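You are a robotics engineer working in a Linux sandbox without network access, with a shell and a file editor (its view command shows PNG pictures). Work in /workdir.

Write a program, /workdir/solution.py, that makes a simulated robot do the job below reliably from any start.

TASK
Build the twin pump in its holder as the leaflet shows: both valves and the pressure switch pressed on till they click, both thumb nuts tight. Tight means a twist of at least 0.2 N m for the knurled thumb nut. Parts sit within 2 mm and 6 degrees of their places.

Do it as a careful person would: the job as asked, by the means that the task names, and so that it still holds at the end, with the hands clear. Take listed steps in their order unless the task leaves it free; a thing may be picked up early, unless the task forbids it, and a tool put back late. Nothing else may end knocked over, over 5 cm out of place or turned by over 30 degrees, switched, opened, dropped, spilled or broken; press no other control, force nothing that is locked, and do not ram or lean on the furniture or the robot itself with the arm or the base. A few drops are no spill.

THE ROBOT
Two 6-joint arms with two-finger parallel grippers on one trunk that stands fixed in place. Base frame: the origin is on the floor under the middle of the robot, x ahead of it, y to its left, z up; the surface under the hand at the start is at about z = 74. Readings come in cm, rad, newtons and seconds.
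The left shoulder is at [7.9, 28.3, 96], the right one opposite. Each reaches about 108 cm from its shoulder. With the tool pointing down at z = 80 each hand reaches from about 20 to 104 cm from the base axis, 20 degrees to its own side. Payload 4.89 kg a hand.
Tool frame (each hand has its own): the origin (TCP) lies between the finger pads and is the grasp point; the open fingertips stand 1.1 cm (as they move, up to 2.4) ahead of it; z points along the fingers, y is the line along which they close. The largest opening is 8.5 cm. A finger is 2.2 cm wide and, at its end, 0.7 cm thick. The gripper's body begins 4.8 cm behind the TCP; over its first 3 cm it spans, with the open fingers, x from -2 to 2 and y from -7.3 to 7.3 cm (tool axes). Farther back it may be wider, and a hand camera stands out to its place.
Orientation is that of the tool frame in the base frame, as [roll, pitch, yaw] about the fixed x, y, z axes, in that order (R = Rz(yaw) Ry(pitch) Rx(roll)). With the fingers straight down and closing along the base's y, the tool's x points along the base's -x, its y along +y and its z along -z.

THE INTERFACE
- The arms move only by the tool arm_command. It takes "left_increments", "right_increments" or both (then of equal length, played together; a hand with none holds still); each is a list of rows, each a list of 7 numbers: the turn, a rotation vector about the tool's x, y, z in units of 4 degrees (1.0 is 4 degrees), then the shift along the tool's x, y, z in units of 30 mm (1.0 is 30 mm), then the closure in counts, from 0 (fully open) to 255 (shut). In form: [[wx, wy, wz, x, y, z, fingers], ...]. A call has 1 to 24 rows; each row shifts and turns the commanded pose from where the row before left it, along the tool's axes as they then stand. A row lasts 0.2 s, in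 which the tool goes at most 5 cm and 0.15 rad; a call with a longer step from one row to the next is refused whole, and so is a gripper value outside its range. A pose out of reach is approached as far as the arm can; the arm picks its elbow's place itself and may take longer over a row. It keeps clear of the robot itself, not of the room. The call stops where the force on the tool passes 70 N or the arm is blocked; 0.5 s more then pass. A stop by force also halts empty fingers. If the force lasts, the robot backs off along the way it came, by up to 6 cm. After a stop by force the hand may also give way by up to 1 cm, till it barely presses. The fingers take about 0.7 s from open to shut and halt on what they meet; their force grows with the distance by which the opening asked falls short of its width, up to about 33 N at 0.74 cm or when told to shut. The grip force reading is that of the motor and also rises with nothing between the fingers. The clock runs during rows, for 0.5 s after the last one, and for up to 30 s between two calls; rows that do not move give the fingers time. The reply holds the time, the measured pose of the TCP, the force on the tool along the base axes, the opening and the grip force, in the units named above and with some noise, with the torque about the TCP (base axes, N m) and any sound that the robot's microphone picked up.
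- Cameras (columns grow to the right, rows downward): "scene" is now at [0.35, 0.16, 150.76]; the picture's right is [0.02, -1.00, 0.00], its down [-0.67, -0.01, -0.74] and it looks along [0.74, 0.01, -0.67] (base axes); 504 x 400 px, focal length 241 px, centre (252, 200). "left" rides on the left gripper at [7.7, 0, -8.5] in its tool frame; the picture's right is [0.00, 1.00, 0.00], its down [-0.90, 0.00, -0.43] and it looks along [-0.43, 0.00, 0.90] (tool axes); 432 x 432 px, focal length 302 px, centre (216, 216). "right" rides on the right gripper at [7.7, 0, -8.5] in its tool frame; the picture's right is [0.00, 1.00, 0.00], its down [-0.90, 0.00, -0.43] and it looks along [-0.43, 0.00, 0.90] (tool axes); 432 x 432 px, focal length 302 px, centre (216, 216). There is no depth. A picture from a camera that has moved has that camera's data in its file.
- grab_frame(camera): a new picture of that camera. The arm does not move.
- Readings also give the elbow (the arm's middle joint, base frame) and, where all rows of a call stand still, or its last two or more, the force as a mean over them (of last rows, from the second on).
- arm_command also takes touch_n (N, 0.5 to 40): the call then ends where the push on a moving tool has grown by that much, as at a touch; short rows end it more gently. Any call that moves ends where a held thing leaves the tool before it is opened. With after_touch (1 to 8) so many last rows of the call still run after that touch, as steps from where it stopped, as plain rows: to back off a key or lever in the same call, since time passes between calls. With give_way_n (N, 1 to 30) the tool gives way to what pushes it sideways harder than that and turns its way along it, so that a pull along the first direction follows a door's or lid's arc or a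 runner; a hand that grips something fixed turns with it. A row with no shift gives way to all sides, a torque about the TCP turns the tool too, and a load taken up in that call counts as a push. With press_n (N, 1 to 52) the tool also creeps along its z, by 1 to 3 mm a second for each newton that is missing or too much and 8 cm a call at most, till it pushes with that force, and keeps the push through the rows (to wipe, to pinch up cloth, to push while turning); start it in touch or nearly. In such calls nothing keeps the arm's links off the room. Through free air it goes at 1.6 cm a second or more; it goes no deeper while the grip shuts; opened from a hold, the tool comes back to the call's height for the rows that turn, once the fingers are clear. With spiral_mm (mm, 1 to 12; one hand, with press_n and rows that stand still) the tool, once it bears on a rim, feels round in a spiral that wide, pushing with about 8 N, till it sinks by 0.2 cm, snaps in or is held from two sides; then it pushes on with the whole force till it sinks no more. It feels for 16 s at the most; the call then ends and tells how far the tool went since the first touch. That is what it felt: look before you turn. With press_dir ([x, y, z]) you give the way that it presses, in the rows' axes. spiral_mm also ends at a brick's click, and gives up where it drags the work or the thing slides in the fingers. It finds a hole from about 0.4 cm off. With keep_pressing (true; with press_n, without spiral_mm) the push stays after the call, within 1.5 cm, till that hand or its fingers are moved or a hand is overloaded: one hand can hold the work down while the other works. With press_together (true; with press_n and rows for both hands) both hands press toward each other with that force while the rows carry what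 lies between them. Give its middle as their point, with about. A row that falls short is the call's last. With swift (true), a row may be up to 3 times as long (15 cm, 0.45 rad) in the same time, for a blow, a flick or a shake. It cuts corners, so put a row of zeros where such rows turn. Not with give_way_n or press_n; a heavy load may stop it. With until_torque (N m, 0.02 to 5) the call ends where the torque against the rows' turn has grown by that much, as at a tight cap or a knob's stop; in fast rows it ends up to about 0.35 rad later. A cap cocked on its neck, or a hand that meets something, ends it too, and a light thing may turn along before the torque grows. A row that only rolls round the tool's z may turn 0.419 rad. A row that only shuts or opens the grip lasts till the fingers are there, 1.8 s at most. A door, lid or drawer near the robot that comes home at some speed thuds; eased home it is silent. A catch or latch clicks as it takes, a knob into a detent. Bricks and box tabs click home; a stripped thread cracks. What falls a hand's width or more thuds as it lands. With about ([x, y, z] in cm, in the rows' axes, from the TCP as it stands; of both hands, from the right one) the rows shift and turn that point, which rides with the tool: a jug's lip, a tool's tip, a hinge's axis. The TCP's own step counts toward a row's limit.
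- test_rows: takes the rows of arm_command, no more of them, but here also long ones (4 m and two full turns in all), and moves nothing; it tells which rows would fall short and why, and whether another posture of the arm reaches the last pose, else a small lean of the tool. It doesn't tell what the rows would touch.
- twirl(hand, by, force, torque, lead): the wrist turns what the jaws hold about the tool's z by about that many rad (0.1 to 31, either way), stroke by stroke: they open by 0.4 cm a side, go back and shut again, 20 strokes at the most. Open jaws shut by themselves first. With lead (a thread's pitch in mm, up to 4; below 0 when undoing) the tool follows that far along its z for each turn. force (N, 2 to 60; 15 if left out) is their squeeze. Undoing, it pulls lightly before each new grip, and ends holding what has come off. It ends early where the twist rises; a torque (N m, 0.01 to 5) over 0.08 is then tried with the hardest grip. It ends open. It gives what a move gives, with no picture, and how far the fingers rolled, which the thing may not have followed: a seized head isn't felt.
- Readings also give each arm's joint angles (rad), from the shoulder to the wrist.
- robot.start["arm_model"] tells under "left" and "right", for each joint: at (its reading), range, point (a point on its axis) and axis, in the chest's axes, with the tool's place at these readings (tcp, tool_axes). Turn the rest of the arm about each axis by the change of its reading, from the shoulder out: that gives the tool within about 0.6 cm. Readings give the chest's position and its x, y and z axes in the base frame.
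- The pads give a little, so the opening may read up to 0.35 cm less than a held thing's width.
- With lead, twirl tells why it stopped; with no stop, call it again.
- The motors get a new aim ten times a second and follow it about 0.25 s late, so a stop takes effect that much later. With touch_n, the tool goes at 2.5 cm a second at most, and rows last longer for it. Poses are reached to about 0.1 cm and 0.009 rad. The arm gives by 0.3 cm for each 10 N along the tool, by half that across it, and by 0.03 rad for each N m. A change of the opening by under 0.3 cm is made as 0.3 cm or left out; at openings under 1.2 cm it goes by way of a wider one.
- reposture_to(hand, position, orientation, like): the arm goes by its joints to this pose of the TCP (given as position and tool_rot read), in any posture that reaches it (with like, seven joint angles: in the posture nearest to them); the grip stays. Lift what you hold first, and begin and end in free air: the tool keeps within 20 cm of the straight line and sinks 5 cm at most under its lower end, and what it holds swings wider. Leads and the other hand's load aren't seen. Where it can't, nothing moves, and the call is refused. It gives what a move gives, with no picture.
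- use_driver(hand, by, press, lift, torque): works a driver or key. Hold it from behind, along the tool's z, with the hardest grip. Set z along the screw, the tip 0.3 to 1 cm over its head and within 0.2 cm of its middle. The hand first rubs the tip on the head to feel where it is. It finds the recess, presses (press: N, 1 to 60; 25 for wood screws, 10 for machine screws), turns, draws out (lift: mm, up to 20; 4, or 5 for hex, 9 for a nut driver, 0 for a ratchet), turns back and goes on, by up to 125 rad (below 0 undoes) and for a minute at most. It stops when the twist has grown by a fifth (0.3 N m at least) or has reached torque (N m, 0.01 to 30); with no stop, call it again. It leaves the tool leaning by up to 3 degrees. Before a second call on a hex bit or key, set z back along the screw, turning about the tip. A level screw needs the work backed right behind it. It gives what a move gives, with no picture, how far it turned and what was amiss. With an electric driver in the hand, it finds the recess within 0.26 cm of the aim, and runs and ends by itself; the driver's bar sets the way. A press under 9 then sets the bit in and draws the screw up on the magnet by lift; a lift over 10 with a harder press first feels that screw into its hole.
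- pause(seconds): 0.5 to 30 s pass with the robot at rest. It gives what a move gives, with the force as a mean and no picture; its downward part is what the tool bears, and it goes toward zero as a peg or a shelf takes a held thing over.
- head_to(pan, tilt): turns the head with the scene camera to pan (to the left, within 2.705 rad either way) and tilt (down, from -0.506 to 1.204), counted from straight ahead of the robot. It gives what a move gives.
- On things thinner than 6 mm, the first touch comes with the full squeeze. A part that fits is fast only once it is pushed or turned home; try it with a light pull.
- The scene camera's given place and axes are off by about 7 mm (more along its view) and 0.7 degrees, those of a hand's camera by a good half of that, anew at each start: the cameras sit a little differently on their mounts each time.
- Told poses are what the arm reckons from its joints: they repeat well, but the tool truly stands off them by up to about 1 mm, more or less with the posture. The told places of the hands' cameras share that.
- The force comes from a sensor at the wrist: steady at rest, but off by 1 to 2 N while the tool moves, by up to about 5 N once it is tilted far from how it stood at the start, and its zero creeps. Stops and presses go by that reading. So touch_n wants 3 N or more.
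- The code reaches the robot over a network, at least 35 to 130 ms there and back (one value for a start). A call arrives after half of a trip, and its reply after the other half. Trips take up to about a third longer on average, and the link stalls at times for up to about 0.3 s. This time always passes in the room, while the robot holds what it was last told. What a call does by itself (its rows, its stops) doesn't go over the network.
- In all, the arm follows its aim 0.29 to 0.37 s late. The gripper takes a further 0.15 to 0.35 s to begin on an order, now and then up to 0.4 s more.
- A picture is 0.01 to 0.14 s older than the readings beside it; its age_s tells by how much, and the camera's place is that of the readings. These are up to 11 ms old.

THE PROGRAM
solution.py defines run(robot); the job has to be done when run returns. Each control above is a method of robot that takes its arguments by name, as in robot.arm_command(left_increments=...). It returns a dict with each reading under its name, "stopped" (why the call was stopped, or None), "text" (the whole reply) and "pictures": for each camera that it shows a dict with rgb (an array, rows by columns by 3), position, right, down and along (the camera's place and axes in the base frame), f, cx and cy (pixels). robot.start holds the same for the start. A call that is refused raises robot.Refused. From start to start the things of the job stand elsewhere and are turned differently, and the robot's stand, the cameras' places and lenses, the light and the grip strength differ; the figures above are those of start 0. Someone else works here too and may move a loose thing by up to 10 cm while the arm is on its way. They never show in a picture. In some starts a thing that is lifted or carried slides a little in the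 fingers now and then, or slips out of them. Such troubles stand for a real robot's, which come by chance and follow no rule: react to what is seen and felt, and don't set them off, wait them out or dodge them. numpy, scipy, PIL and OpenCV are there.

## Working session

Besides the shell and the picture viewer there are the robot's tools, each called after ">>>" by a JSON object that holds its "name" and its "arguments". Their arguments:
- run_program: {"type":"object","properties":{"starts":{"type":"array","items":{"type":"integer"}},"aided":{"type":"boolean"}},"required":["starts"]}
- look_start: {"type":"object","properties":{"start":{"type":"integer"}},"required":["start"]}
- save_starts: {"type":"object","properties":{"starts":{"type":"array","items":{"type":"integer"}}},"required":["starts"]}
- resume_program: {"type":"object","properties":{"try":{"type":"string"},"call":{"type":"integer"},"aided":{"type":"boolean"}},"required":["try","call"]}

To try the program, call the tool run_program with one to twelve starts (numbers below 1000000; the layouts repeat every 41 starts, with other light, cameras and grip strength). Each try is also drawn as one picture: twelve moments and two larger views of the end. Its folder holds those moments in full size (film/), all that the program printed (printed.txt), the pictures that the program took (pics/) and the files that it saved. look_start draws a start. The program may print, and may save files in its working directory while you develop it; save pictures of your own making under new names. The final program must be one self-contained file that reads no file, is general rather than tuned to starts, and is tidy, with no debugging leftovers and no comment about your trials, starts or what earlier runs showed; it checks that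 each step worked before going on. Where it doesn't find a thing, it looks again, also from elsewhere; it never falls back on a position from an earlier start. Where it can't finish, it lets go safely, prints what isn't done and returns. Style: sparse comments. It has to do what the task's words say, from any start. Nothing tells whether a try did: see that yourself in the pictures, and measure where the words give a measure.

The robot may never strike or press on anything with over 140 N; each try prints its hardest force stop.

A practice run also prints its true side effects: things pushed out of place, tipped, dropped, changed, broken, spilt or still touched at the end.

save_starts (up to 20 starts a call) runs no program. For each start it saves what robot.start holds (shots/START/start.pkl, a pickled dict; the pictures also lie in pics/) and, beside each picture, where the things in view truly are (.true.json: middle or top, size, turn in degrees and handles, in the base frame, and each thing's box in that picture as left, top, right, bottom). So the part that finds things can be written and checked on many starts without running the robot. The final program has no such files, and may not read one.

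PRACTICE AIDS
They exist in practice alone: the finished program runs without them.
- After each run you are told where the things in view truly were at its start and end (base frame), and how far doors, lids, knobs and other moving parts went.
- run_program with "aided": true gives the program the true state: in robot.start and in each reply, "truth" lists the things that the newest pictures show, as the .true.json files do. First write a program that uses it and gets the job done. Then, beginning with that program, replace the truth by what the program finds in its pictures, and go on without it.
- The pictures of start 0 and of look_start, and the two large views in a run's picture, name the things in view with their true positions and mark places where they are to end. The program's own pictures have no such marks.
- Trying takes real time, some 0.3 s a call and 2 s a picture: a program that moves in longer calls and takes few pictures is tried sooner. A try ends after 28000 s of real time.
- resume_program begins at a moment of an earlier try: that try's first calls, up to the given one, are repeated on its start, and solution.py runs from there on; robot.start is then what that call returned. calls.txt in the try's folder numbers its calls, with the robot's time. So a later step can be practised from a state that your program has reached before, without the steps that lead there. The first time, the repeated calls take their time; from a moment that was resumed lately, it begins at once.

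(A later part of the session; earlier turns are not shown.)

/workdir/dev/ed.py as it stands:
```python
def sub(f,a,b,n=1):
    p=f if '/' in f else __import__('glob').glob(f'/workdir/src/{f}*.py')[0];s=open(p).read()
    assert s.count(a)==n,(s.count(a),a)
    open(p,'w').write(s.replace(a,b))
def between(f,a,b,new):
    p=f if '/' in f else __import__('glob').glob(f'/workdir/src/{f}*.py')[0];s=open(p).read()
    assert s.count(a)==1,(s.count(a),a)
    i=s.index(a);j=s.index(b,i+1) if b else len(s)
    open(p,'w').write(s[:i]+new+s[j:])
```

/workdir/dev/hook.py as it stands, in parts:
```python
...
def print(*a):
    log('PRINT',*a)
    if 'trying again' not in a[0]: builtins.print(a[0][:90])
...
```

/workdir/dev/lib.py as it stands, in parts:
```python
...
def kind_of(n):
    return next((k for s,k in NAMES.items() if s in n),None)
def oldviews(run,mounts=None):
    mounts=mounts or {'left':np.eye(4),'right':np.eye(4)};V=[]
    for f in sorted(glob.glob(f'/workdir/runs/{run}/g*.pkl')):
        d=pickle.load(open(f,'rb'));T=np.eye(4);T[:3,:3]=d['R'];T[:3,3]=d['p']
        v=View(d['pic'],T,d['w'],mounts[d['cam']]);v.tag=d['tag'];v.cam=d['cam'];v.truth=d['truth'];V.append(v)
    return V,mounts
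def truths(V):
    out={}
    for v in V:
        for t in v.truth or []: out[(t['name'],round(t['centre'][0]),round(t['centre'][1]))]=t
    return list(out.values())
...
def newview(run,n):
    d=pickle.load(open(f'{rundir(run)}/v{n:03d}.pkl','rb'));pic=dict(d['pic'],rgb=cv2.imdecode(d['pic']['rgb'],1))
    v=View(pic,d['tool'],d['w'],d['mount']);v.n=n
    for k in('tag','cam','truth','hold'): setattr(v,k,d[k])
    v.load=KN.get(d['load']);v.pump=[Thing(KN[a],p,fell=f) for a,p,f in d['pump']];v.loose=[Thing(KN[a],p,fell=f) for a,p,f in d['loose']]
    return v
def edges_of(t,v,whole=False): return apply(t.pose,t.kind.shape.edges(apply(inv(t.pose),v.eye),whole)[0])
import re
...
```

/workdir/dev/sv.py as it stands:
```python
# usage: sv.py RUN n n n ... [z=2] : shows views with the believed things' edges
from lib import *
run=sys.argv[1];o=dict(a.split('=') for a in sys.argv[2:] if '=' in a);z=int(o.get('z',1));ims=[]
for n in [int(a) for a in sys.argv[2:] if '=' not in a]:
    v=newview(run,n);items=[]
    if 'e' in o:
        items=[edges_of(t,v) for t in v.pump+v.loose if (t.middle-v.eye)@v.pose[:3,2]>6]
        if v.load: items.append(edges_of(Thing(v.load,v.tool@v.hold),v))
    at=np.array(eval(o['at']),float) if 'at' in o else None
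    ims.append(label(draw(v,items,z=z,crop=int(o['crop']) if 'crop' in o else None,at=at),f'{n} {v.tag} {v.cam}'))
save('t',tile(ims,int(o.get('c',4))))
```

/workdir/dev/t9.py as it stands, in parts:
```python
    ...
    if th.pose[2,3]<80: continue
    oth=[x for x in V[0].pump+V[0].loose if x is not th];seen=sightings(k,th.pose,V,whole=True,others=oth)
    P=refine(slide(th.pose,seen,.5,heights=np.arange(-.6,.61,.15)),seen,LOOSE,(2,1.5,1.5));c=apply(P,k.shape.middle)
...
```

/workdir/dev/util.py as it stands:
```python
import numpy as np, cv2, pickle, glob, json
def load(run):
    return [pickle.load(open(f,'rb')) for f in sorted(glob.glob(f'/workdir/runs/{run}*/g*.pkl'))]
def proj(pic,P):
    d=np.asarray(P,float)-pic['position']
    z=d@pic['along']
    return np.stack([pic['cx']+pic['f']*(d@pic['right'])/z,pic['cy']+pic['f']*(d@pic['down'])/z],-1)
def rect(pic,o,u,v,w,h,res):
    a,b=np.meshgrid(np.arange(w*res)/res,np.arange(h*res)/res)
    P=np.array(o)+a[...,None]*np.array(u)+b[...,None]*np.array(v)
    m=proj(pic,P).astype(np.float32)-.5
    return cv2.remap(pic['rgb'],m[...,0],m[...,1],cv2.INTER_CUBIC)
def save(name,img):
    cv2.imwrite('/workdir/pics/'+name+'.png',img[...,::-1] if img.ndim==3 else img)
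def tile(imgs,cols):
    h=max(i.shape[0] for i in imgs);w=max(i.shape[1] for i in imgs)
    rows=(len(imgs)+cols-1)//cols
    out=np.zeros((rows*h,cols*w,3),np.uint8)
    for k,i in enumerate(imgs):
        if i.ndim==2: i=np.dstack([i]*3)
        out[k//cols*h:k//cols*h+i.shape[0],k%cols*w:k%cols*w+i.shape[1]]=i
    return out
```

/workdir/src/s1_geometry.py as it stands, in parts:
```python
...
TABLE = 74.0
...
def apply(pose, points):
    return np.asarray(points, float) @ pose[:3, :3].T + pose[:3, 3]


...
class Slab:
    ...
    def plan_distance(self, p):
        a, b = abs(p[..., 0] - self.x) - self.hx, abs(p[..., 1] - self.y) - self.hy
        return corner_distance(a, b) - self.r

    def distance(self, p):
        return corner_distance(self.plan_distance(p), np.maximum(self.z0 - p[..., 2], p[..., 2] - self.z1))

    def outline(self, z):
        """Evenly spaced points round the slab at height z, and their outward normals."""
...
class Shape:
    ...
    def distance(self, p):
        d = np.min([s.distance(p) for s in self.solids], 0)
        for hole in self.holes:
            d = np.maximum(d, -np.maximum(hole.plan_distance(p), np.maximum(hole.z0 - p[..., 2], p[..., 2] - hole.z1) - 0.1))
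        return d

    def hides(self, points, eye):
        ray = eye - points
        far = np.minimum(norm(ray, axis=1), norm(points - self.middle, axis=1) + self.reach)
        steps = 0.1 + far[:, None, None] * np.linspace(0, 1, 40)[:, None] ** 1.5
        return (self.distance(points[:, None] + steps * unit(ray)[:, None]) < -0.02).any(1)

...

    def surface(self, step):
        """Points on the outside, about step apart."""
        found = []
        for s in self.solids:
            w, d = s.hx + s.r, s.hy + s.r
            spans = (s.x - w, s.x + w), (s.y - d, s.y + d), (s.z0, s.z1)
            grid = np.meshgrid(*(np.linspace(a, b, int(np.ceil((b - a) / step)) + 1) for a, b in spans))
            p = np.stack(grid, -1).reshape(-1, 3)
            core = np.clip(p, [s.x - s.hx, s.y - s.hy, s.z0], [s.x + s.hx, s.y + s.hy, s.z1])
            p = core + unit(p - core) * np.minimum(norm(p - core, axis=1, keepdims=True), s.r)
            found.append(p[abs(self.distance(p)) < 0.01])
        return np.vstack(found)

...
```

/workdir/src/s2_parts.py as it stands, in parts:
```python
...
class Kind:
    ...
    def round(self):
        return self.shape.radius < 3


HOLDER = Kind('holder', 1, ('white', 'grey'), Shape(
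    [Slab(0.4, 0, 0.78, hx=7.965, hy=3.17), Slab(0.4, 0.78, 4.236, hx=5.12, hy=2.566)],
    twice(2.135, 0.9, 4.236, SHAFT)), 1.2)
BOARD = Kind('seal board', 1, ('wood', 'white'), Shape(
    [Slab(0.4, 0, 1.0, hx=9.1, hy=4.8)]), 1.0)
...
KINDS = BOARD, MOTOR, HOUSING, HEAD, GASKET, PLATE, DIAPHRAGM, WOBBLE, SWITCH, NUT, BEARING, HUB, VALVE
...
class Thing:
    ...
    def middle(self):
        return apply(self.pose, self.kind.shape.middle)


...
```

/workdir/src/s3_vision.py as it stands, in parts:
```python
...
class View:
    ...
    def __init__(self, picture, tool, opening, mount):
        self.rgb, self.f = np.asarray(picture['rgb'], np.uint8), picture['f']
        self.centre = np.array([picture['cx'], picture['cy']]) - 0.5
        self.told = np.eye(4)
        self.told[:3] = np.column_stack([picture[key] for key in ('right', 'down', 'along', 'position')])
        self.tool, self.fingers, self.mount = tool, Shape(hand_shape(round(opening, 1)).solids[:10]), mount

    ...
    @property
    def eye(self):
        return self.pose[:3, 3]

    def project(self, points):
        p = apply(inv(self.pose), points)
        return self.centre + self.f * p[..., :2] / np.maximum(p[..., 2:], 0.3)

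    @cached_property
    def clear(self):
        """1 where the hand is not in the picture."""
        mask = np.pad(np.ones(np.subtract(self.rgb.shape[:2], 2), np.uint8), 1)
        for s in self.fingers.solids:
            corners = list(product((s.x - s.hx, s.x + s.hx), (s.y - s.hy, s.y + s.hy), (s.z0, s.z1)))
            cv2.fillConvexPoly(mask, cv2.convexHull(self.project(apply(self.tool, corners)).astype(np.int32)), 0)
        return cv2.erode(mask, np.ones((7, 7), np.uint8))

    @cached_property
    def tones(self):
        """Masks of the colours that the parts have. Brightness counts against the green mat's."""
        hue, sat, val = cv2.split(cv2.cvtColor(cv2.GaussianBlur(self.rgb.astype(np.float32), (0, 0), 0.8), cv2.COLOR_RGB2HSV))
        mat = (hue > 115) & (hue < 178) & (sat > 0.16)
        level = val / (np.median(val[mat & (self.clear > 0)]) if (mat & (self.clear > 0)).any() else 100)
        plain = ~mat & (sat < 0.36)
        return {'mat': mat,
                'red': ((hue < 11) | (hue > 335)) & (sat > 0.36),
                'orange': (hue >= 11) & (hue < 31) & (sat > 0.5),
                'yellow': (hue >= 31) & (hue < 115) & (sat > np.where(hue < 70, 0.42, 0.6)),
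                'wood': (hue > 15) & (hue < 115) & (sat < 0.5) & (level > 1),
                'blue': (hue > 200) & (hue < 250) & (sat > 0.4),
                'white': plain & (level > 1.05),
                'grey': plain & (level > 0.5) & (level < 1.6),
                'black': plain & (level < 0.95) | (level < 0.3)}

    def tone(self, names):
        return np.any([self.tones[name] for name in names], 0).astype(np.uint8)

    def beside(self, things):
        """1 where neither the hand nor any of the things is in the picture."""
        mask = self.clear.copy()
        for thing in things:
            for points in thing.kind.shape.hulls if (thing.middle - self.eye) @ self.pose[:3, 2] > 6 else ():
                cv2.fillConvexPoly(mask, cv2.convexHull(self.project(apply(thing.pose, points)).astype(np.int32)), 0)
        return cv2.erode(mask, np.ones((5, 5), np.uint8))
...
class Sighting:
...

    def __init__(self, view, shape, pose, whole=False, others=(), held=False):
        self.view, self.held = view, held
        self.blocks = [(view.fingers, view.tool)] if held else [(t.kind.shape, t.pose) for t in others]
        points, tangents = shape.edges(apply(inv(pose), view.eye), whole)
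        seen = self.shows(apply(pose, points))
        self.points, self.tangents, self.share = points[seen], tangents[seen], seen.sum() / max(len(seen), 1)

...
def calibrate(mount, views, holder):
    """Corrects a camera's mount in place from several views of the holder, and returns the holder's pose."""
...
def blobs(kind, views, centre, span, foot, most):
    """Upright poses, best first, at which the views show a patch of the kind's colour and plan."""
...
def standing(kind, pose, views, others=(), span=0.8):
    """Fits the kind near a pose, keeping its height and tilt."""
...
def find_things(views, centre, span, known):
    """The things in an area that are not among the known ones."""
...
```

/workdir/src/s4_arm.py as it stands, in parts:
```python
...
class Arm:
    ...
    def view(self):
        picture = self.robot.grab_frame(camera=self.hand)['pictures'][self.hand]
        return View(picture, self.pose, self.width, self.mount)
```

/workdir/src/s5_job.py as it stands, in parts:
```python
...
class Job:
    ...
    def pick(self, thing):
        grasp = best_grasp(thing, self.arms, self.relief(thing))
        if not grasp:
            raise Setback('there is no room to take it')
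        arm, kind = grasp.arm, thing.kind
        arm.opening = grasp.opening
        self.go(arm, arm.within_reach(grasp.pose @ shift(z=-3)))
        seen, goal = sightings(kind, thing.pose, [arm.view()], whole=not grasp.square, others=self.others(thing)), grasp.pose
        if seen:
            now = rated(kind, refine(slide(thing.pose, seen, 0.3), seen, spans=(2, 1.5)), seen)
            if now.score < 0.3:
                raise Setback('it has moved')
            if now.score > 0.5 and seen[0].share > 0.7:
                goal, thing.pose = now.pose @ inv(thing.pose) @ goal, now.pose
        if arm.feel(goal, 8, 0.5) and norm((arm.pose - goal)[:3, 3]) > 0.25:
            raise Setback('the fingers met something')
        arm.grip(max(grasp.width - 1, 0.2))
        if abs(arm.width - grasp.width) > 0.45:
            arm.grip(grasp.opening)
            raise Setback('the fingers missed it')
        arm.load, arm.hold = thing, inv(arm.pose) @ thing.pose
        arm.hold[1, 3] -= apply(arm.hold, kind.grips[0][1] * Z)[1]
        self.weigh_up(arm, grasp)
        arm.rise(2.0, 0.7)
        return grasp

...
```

View /workdir/pics/t.png

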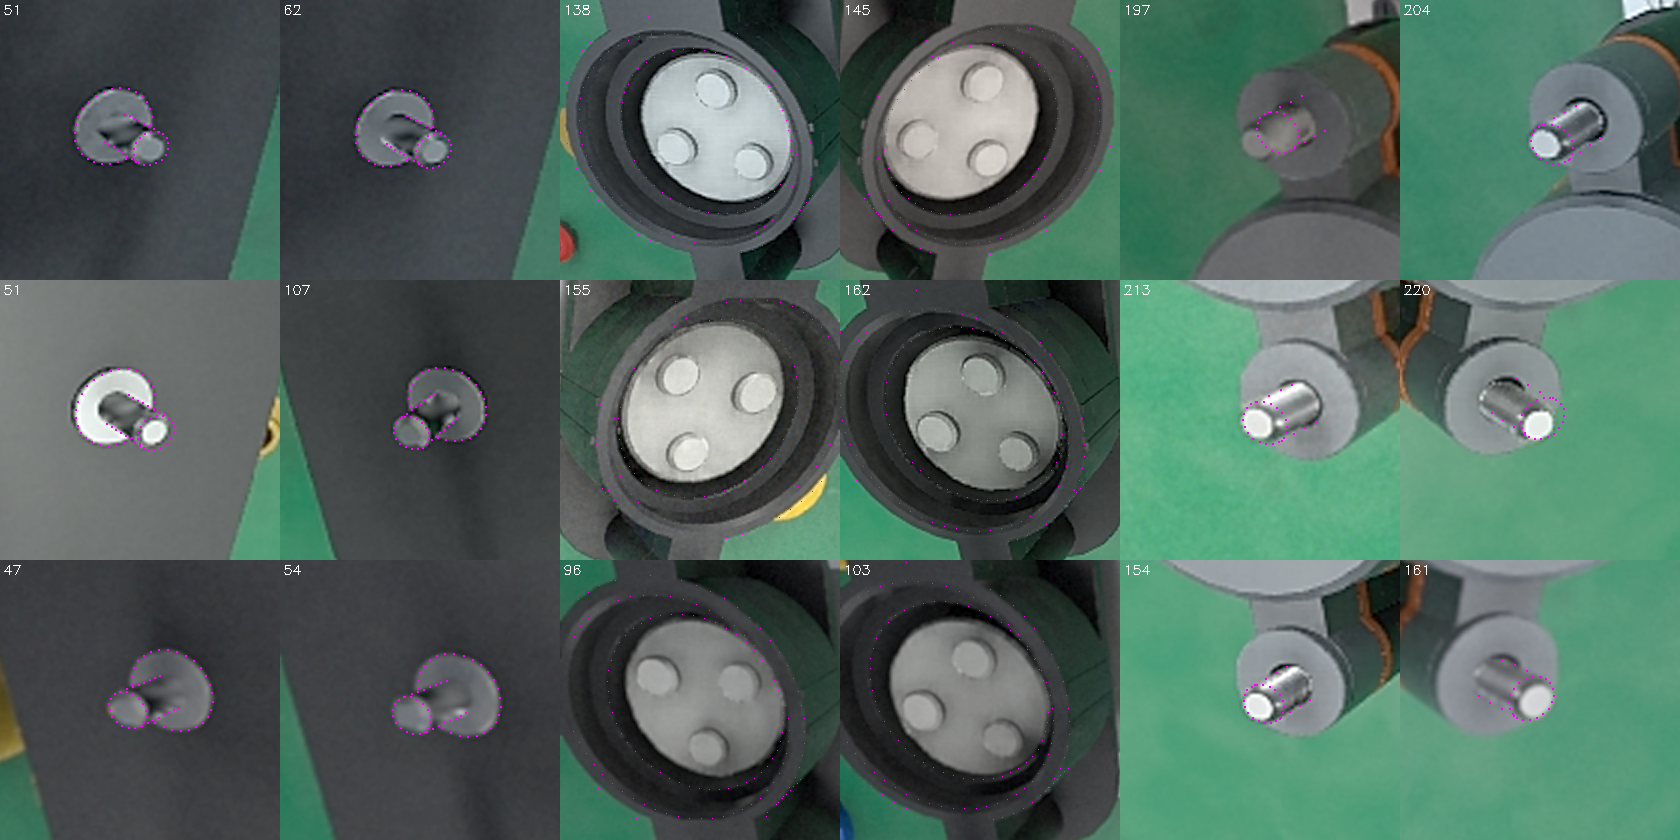

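```bash
cd /workdir/dev && mkdir -p ../bak && cp -r ../src ../bak/src020 && cat t4.py && python3 - <<'E'
from ed import *
between('s1',"    @cached_property\n    def rims(self):","    def surface(self, step):",'''    @cached_property
    def rims(self):
        """Rows of point and tangent along the level edges."""
        rows = []
        for slabs, outward in ((self.solids, 1), (self.holes, -1), (self.marks, 0)):
            for slab, up in product(slabs, (1, -1)):
                p, n = slab.outline(slab.z1 if up > 0 else slab.z0)
                side, face = 0.05 * outward * n, 0.03 * up * Z
                keep = (self.distance(p - side + face) > 0) & (self.distance(p - side - face) < 0)
                if outward:
                    keep &= self.distance(p + side - face) > 0
                rows.append(np.column_stack([p, np.cross(Z, n)])[keep])
        return np.vstack(rows)

    def edges(self, eye):
        """Points and tangents of the edges that show from eye."""
        rows = [self.rims]
        for s in self.solids:
            if s.hx == s.hy == 0 and s.z1 - s.z0 > 0.3 and s.plan_distance(eye) > 1:
                dx, dy = eye[0] - s.x, eye[1] - s.y
                angles = np.arctan2(dy, dx) + np.array([1, -1]) * np.arccos(s.r / np.hypot(dx, dy))
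                heights = np.linspace(s.z0 + 0.1, s.z1 - 0.1, int(7 * np.sqrt(s.z1 - s.z0)))
                rows.append([[s.x + s.r * np.cos(a), s.y + s.r * np.sin(a), z, *Z] for a in angles for z in heights])
        rows = np.vstack(rows)
        rows = rows[~self.hides(rows[:, :3], eye)]
        return rows[:, :3], rows[:, 3:]

''')
sub('s3',"def __init__(self, view, shape, pose, whole=False, others=(), held=False):","def __init__(self, view, shape, pose, others=(), held=False):")
sub('s3',"shape.edges(apply(inv(pose), view.eye), whole)","shape.edges(apply(inv(pose), view.eye))")
sub('s3',"whole=True, ","",2)
sub('s5',"whole=not grasp.square, ","")
sub('./lib.py',"apply(inv(t.pose),v.eye),whole)","apply(inv(t.pose),v.eye))")
E
cat > t4.py <<'E'
from lib import *
M=pickle.load(open('mounts018.pkl','rb'))
for a in sys.argv[1:]:
    if a.isdigit(): V,m=oldviews(f'018_start{a}',M[int(a)])
    else: V=[v for v in (newview(a,n) for n in range(36)) if v.tag!='views_of']
    t0=time.time();h=max([standing(HOLDER,p,V,span=1.5) for p in blobs(HOLDER,V,[72,0],(30,45),TABLE,3)],key=lambda t:t.score)
    T=find_things(V,[75,0],(42,60),[h]);out=[]
    for t in T:
        c=[x for x in truths(V) if kind_of(x['name']) is t.kind];d=min([norm(t.middle[:2]-x['centre'][:2]) for x in c]+[99])
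        if t.kind is not BOARD and (t.score<.55 or d>.4): out.append(f'{t.kind.name} {t.score:.2f} d{d:.1f}')
    cal=[]
    for cam in('left','right'):
        own=[v for v in V[24:] if v.cam==cam];m=own[0].mount.copy();old=m.copy();m[:]=np.eye(4)
        for v in own: v.mount=m
        cal.append(f'{calibrate(m,own,h.pose)[1]:.2f} {(m-old)[:3,3].round(2)}')
    print(a,len(T),f'h{h.score:.2f}',out,'MISSING',[k.name for k in KINDS if sum(t.kind is k for t in T)<k.count],cal)
E
(python3 t4.py 3 5 6 15 020_start1 020_start2 & python3 t4.py 18 19 23 27 020_start4; wait)
```

```text
from lib import *
M=pickle.load(open('mounts018.pkl','rb'))
for s in map(int,sys.argv[1:]):
    V,m=oldviews(f'018_start{s}',M[s]);T=truths(V);t0=time.time()
    if s==3: print([t for t in T if 'board' in t['name'] or 'leaflet' in t['name'] or not kind_of(t['name'])])
    line=f'{s}:'
    for k in KINDS[1:]+(BOARD,):
        c=[standing(k,p,V) for p in blobs(k,V,[75,0],(42,60),TABLE+1.7*(k is GASKET),8 if k.round else 3)]
        tt=[t for t in T if kind_of(t['name']) is k];good=[];used=[]
        for t in tt:
            n=[x for x in c if norm(x.pose[:2,3]-t['centre'][:2])<1];used+=n
            b=max(n,key=lambda x:x.score) if n else None
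            good.append(f"{b.score:.2f}#{c.index(b)}e{norm(b.pose[:2,3]-t['centre'][:2])*10:.0f}".replace('0.','.') if b else 'MISS')
        bad=max([x for x in c if x not in used],key=lambda x:x.score,default=None)
        what=''
        if bad and bad.score>.3: what=next((t['name'].split()[-1][:3] for t in T if norm(bad.pose[:2,3]-t['centre'][:2])<4),str(bad.pose[:2,3].round()))
        line+=f" {k.name.split()[0][:3]+k.name.split()[-1][:3]} {','.join(good)}/{bad.score if bad else 0:.2f}{what}"
    print(line,round(time.time()-t0))
18 20 h0.77 ['motor unit 0.36 d0.2'] MISSING [] ['0.78 [ 0.    0.03 -0.02]', '0.86 [ 0.    0.01 -0.01]']
19 20 h0.69 ['motor unit 0.53 d0.1', 'thumb nut 0.51 d0.1'] MISSING [] ['0.85 [ 0.    0.01 -0.01]', '0.84 [ 0.    0.01 -0.01]']
23 20 h0.71 ['motor unit 0.52 d0.1', 'umbrella valve 0.35 d0.2'] MISSING [] ['0.81 [ 0.    0.02 -0.02]', '0.86 [ 0.    0.01 -0.01]']
27 19 h0.76 ['umbrella valve 0.42 d0.1'] MISSING ['diaphragm'] ['0.88 [ 0.    0.01 -0.01]', '0.87 [ 0.    0.01 -0.01]']
020_start4 13 h0.36 ['gasket 0.52 d0.3', 'drive housing 0.46 d0.3', 'pump head 0.43 d0.2', 'motor unit 0.40 d0.2', 'bearing 0.54 d0.5', 'wobble plate 0.50 d0.3', 'diaphragm 0.48 d0.1', 'wobble plate 0.48 d0.2', 'umbrella valve 0.48 d0.3', 'umbrella valve 0.45 d0.6', 'drive hub 0.44 d0.2', 'diaphragm 0.43 d0.4'] MISSING ['valve plate', 'pressure switch', 'thumb nut', 'bearing', 'drive hub'] ['0.86 [0.33 0.19 0.75]', '0.87 [ 0.08  0.09 -0.75]']
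3 20 h0.77 [] MISSING [] ['0.82 [ 0.    0.02 -0.02]', '0.83 [-0.    0.   -0.01]']
5 20 h0.70 [] MISSING [] ['0.82 [ 0.    0.02 -0.02]', '0.85 [ 0.    0.01 -0.01]']
6 19 h0.62 ['drive hub 0.53 d0.1', 'thumb nut 0.49 d0.2', 'umbrella valve 0.49 d0.1'] MISSING ['thumb nut'] ['0.76 [-0.    0.05 -0.03]', '0.91 [ 0.    0.   -0.01]']
15 20 h0.58 ['valve plate 0.55 d0.1', 'wobble plate 0.52 d0.0'] MISSING [] ['0.79 [ 0.    0.02 -0.01]', '0.81 [ 0.    0.02 -0.02]']
020_start1 18 h0.44 ['thumb nut 0.54 d0.2', 'umbrella valve 0.53 d0.3'] MISSING ['diaphragm', 'thumb nut'] ['0.87 [-0.04  0.06  0.12]', '0.90 [ 0.05 -0.25 -0.11]']
020_start2 18 h0.39 ['motor unit 0.52 d0.4', 'drive housing 0.49 d0.1', 'gasket 0.47 d0.3', 'pump head 0.42 d0.2', 'diaphragm 0.58 d0.4', 'umbrella valve 0.58 d26.3', 'wobble plate 0.49 d0.2', 'thumb nut 0.47 d0.2', 'drive hub 0.47 d0.3', 'thumb nut 0.46 d0.0', 'pressure switch 0.45 d0.1', 'diaphragm 0.45 d0.1'] MISSING ['bearing', 'drive hub'] ['0.82 [-0.11 -0.36  0.3 ]', '0.84 [-0.18  0.18  0.55]']
```

```bash
cd /workdir/dev && python3 sv.py 020_start4 165 149 z=2 e=1 c=2
```

```text
(no output)
```

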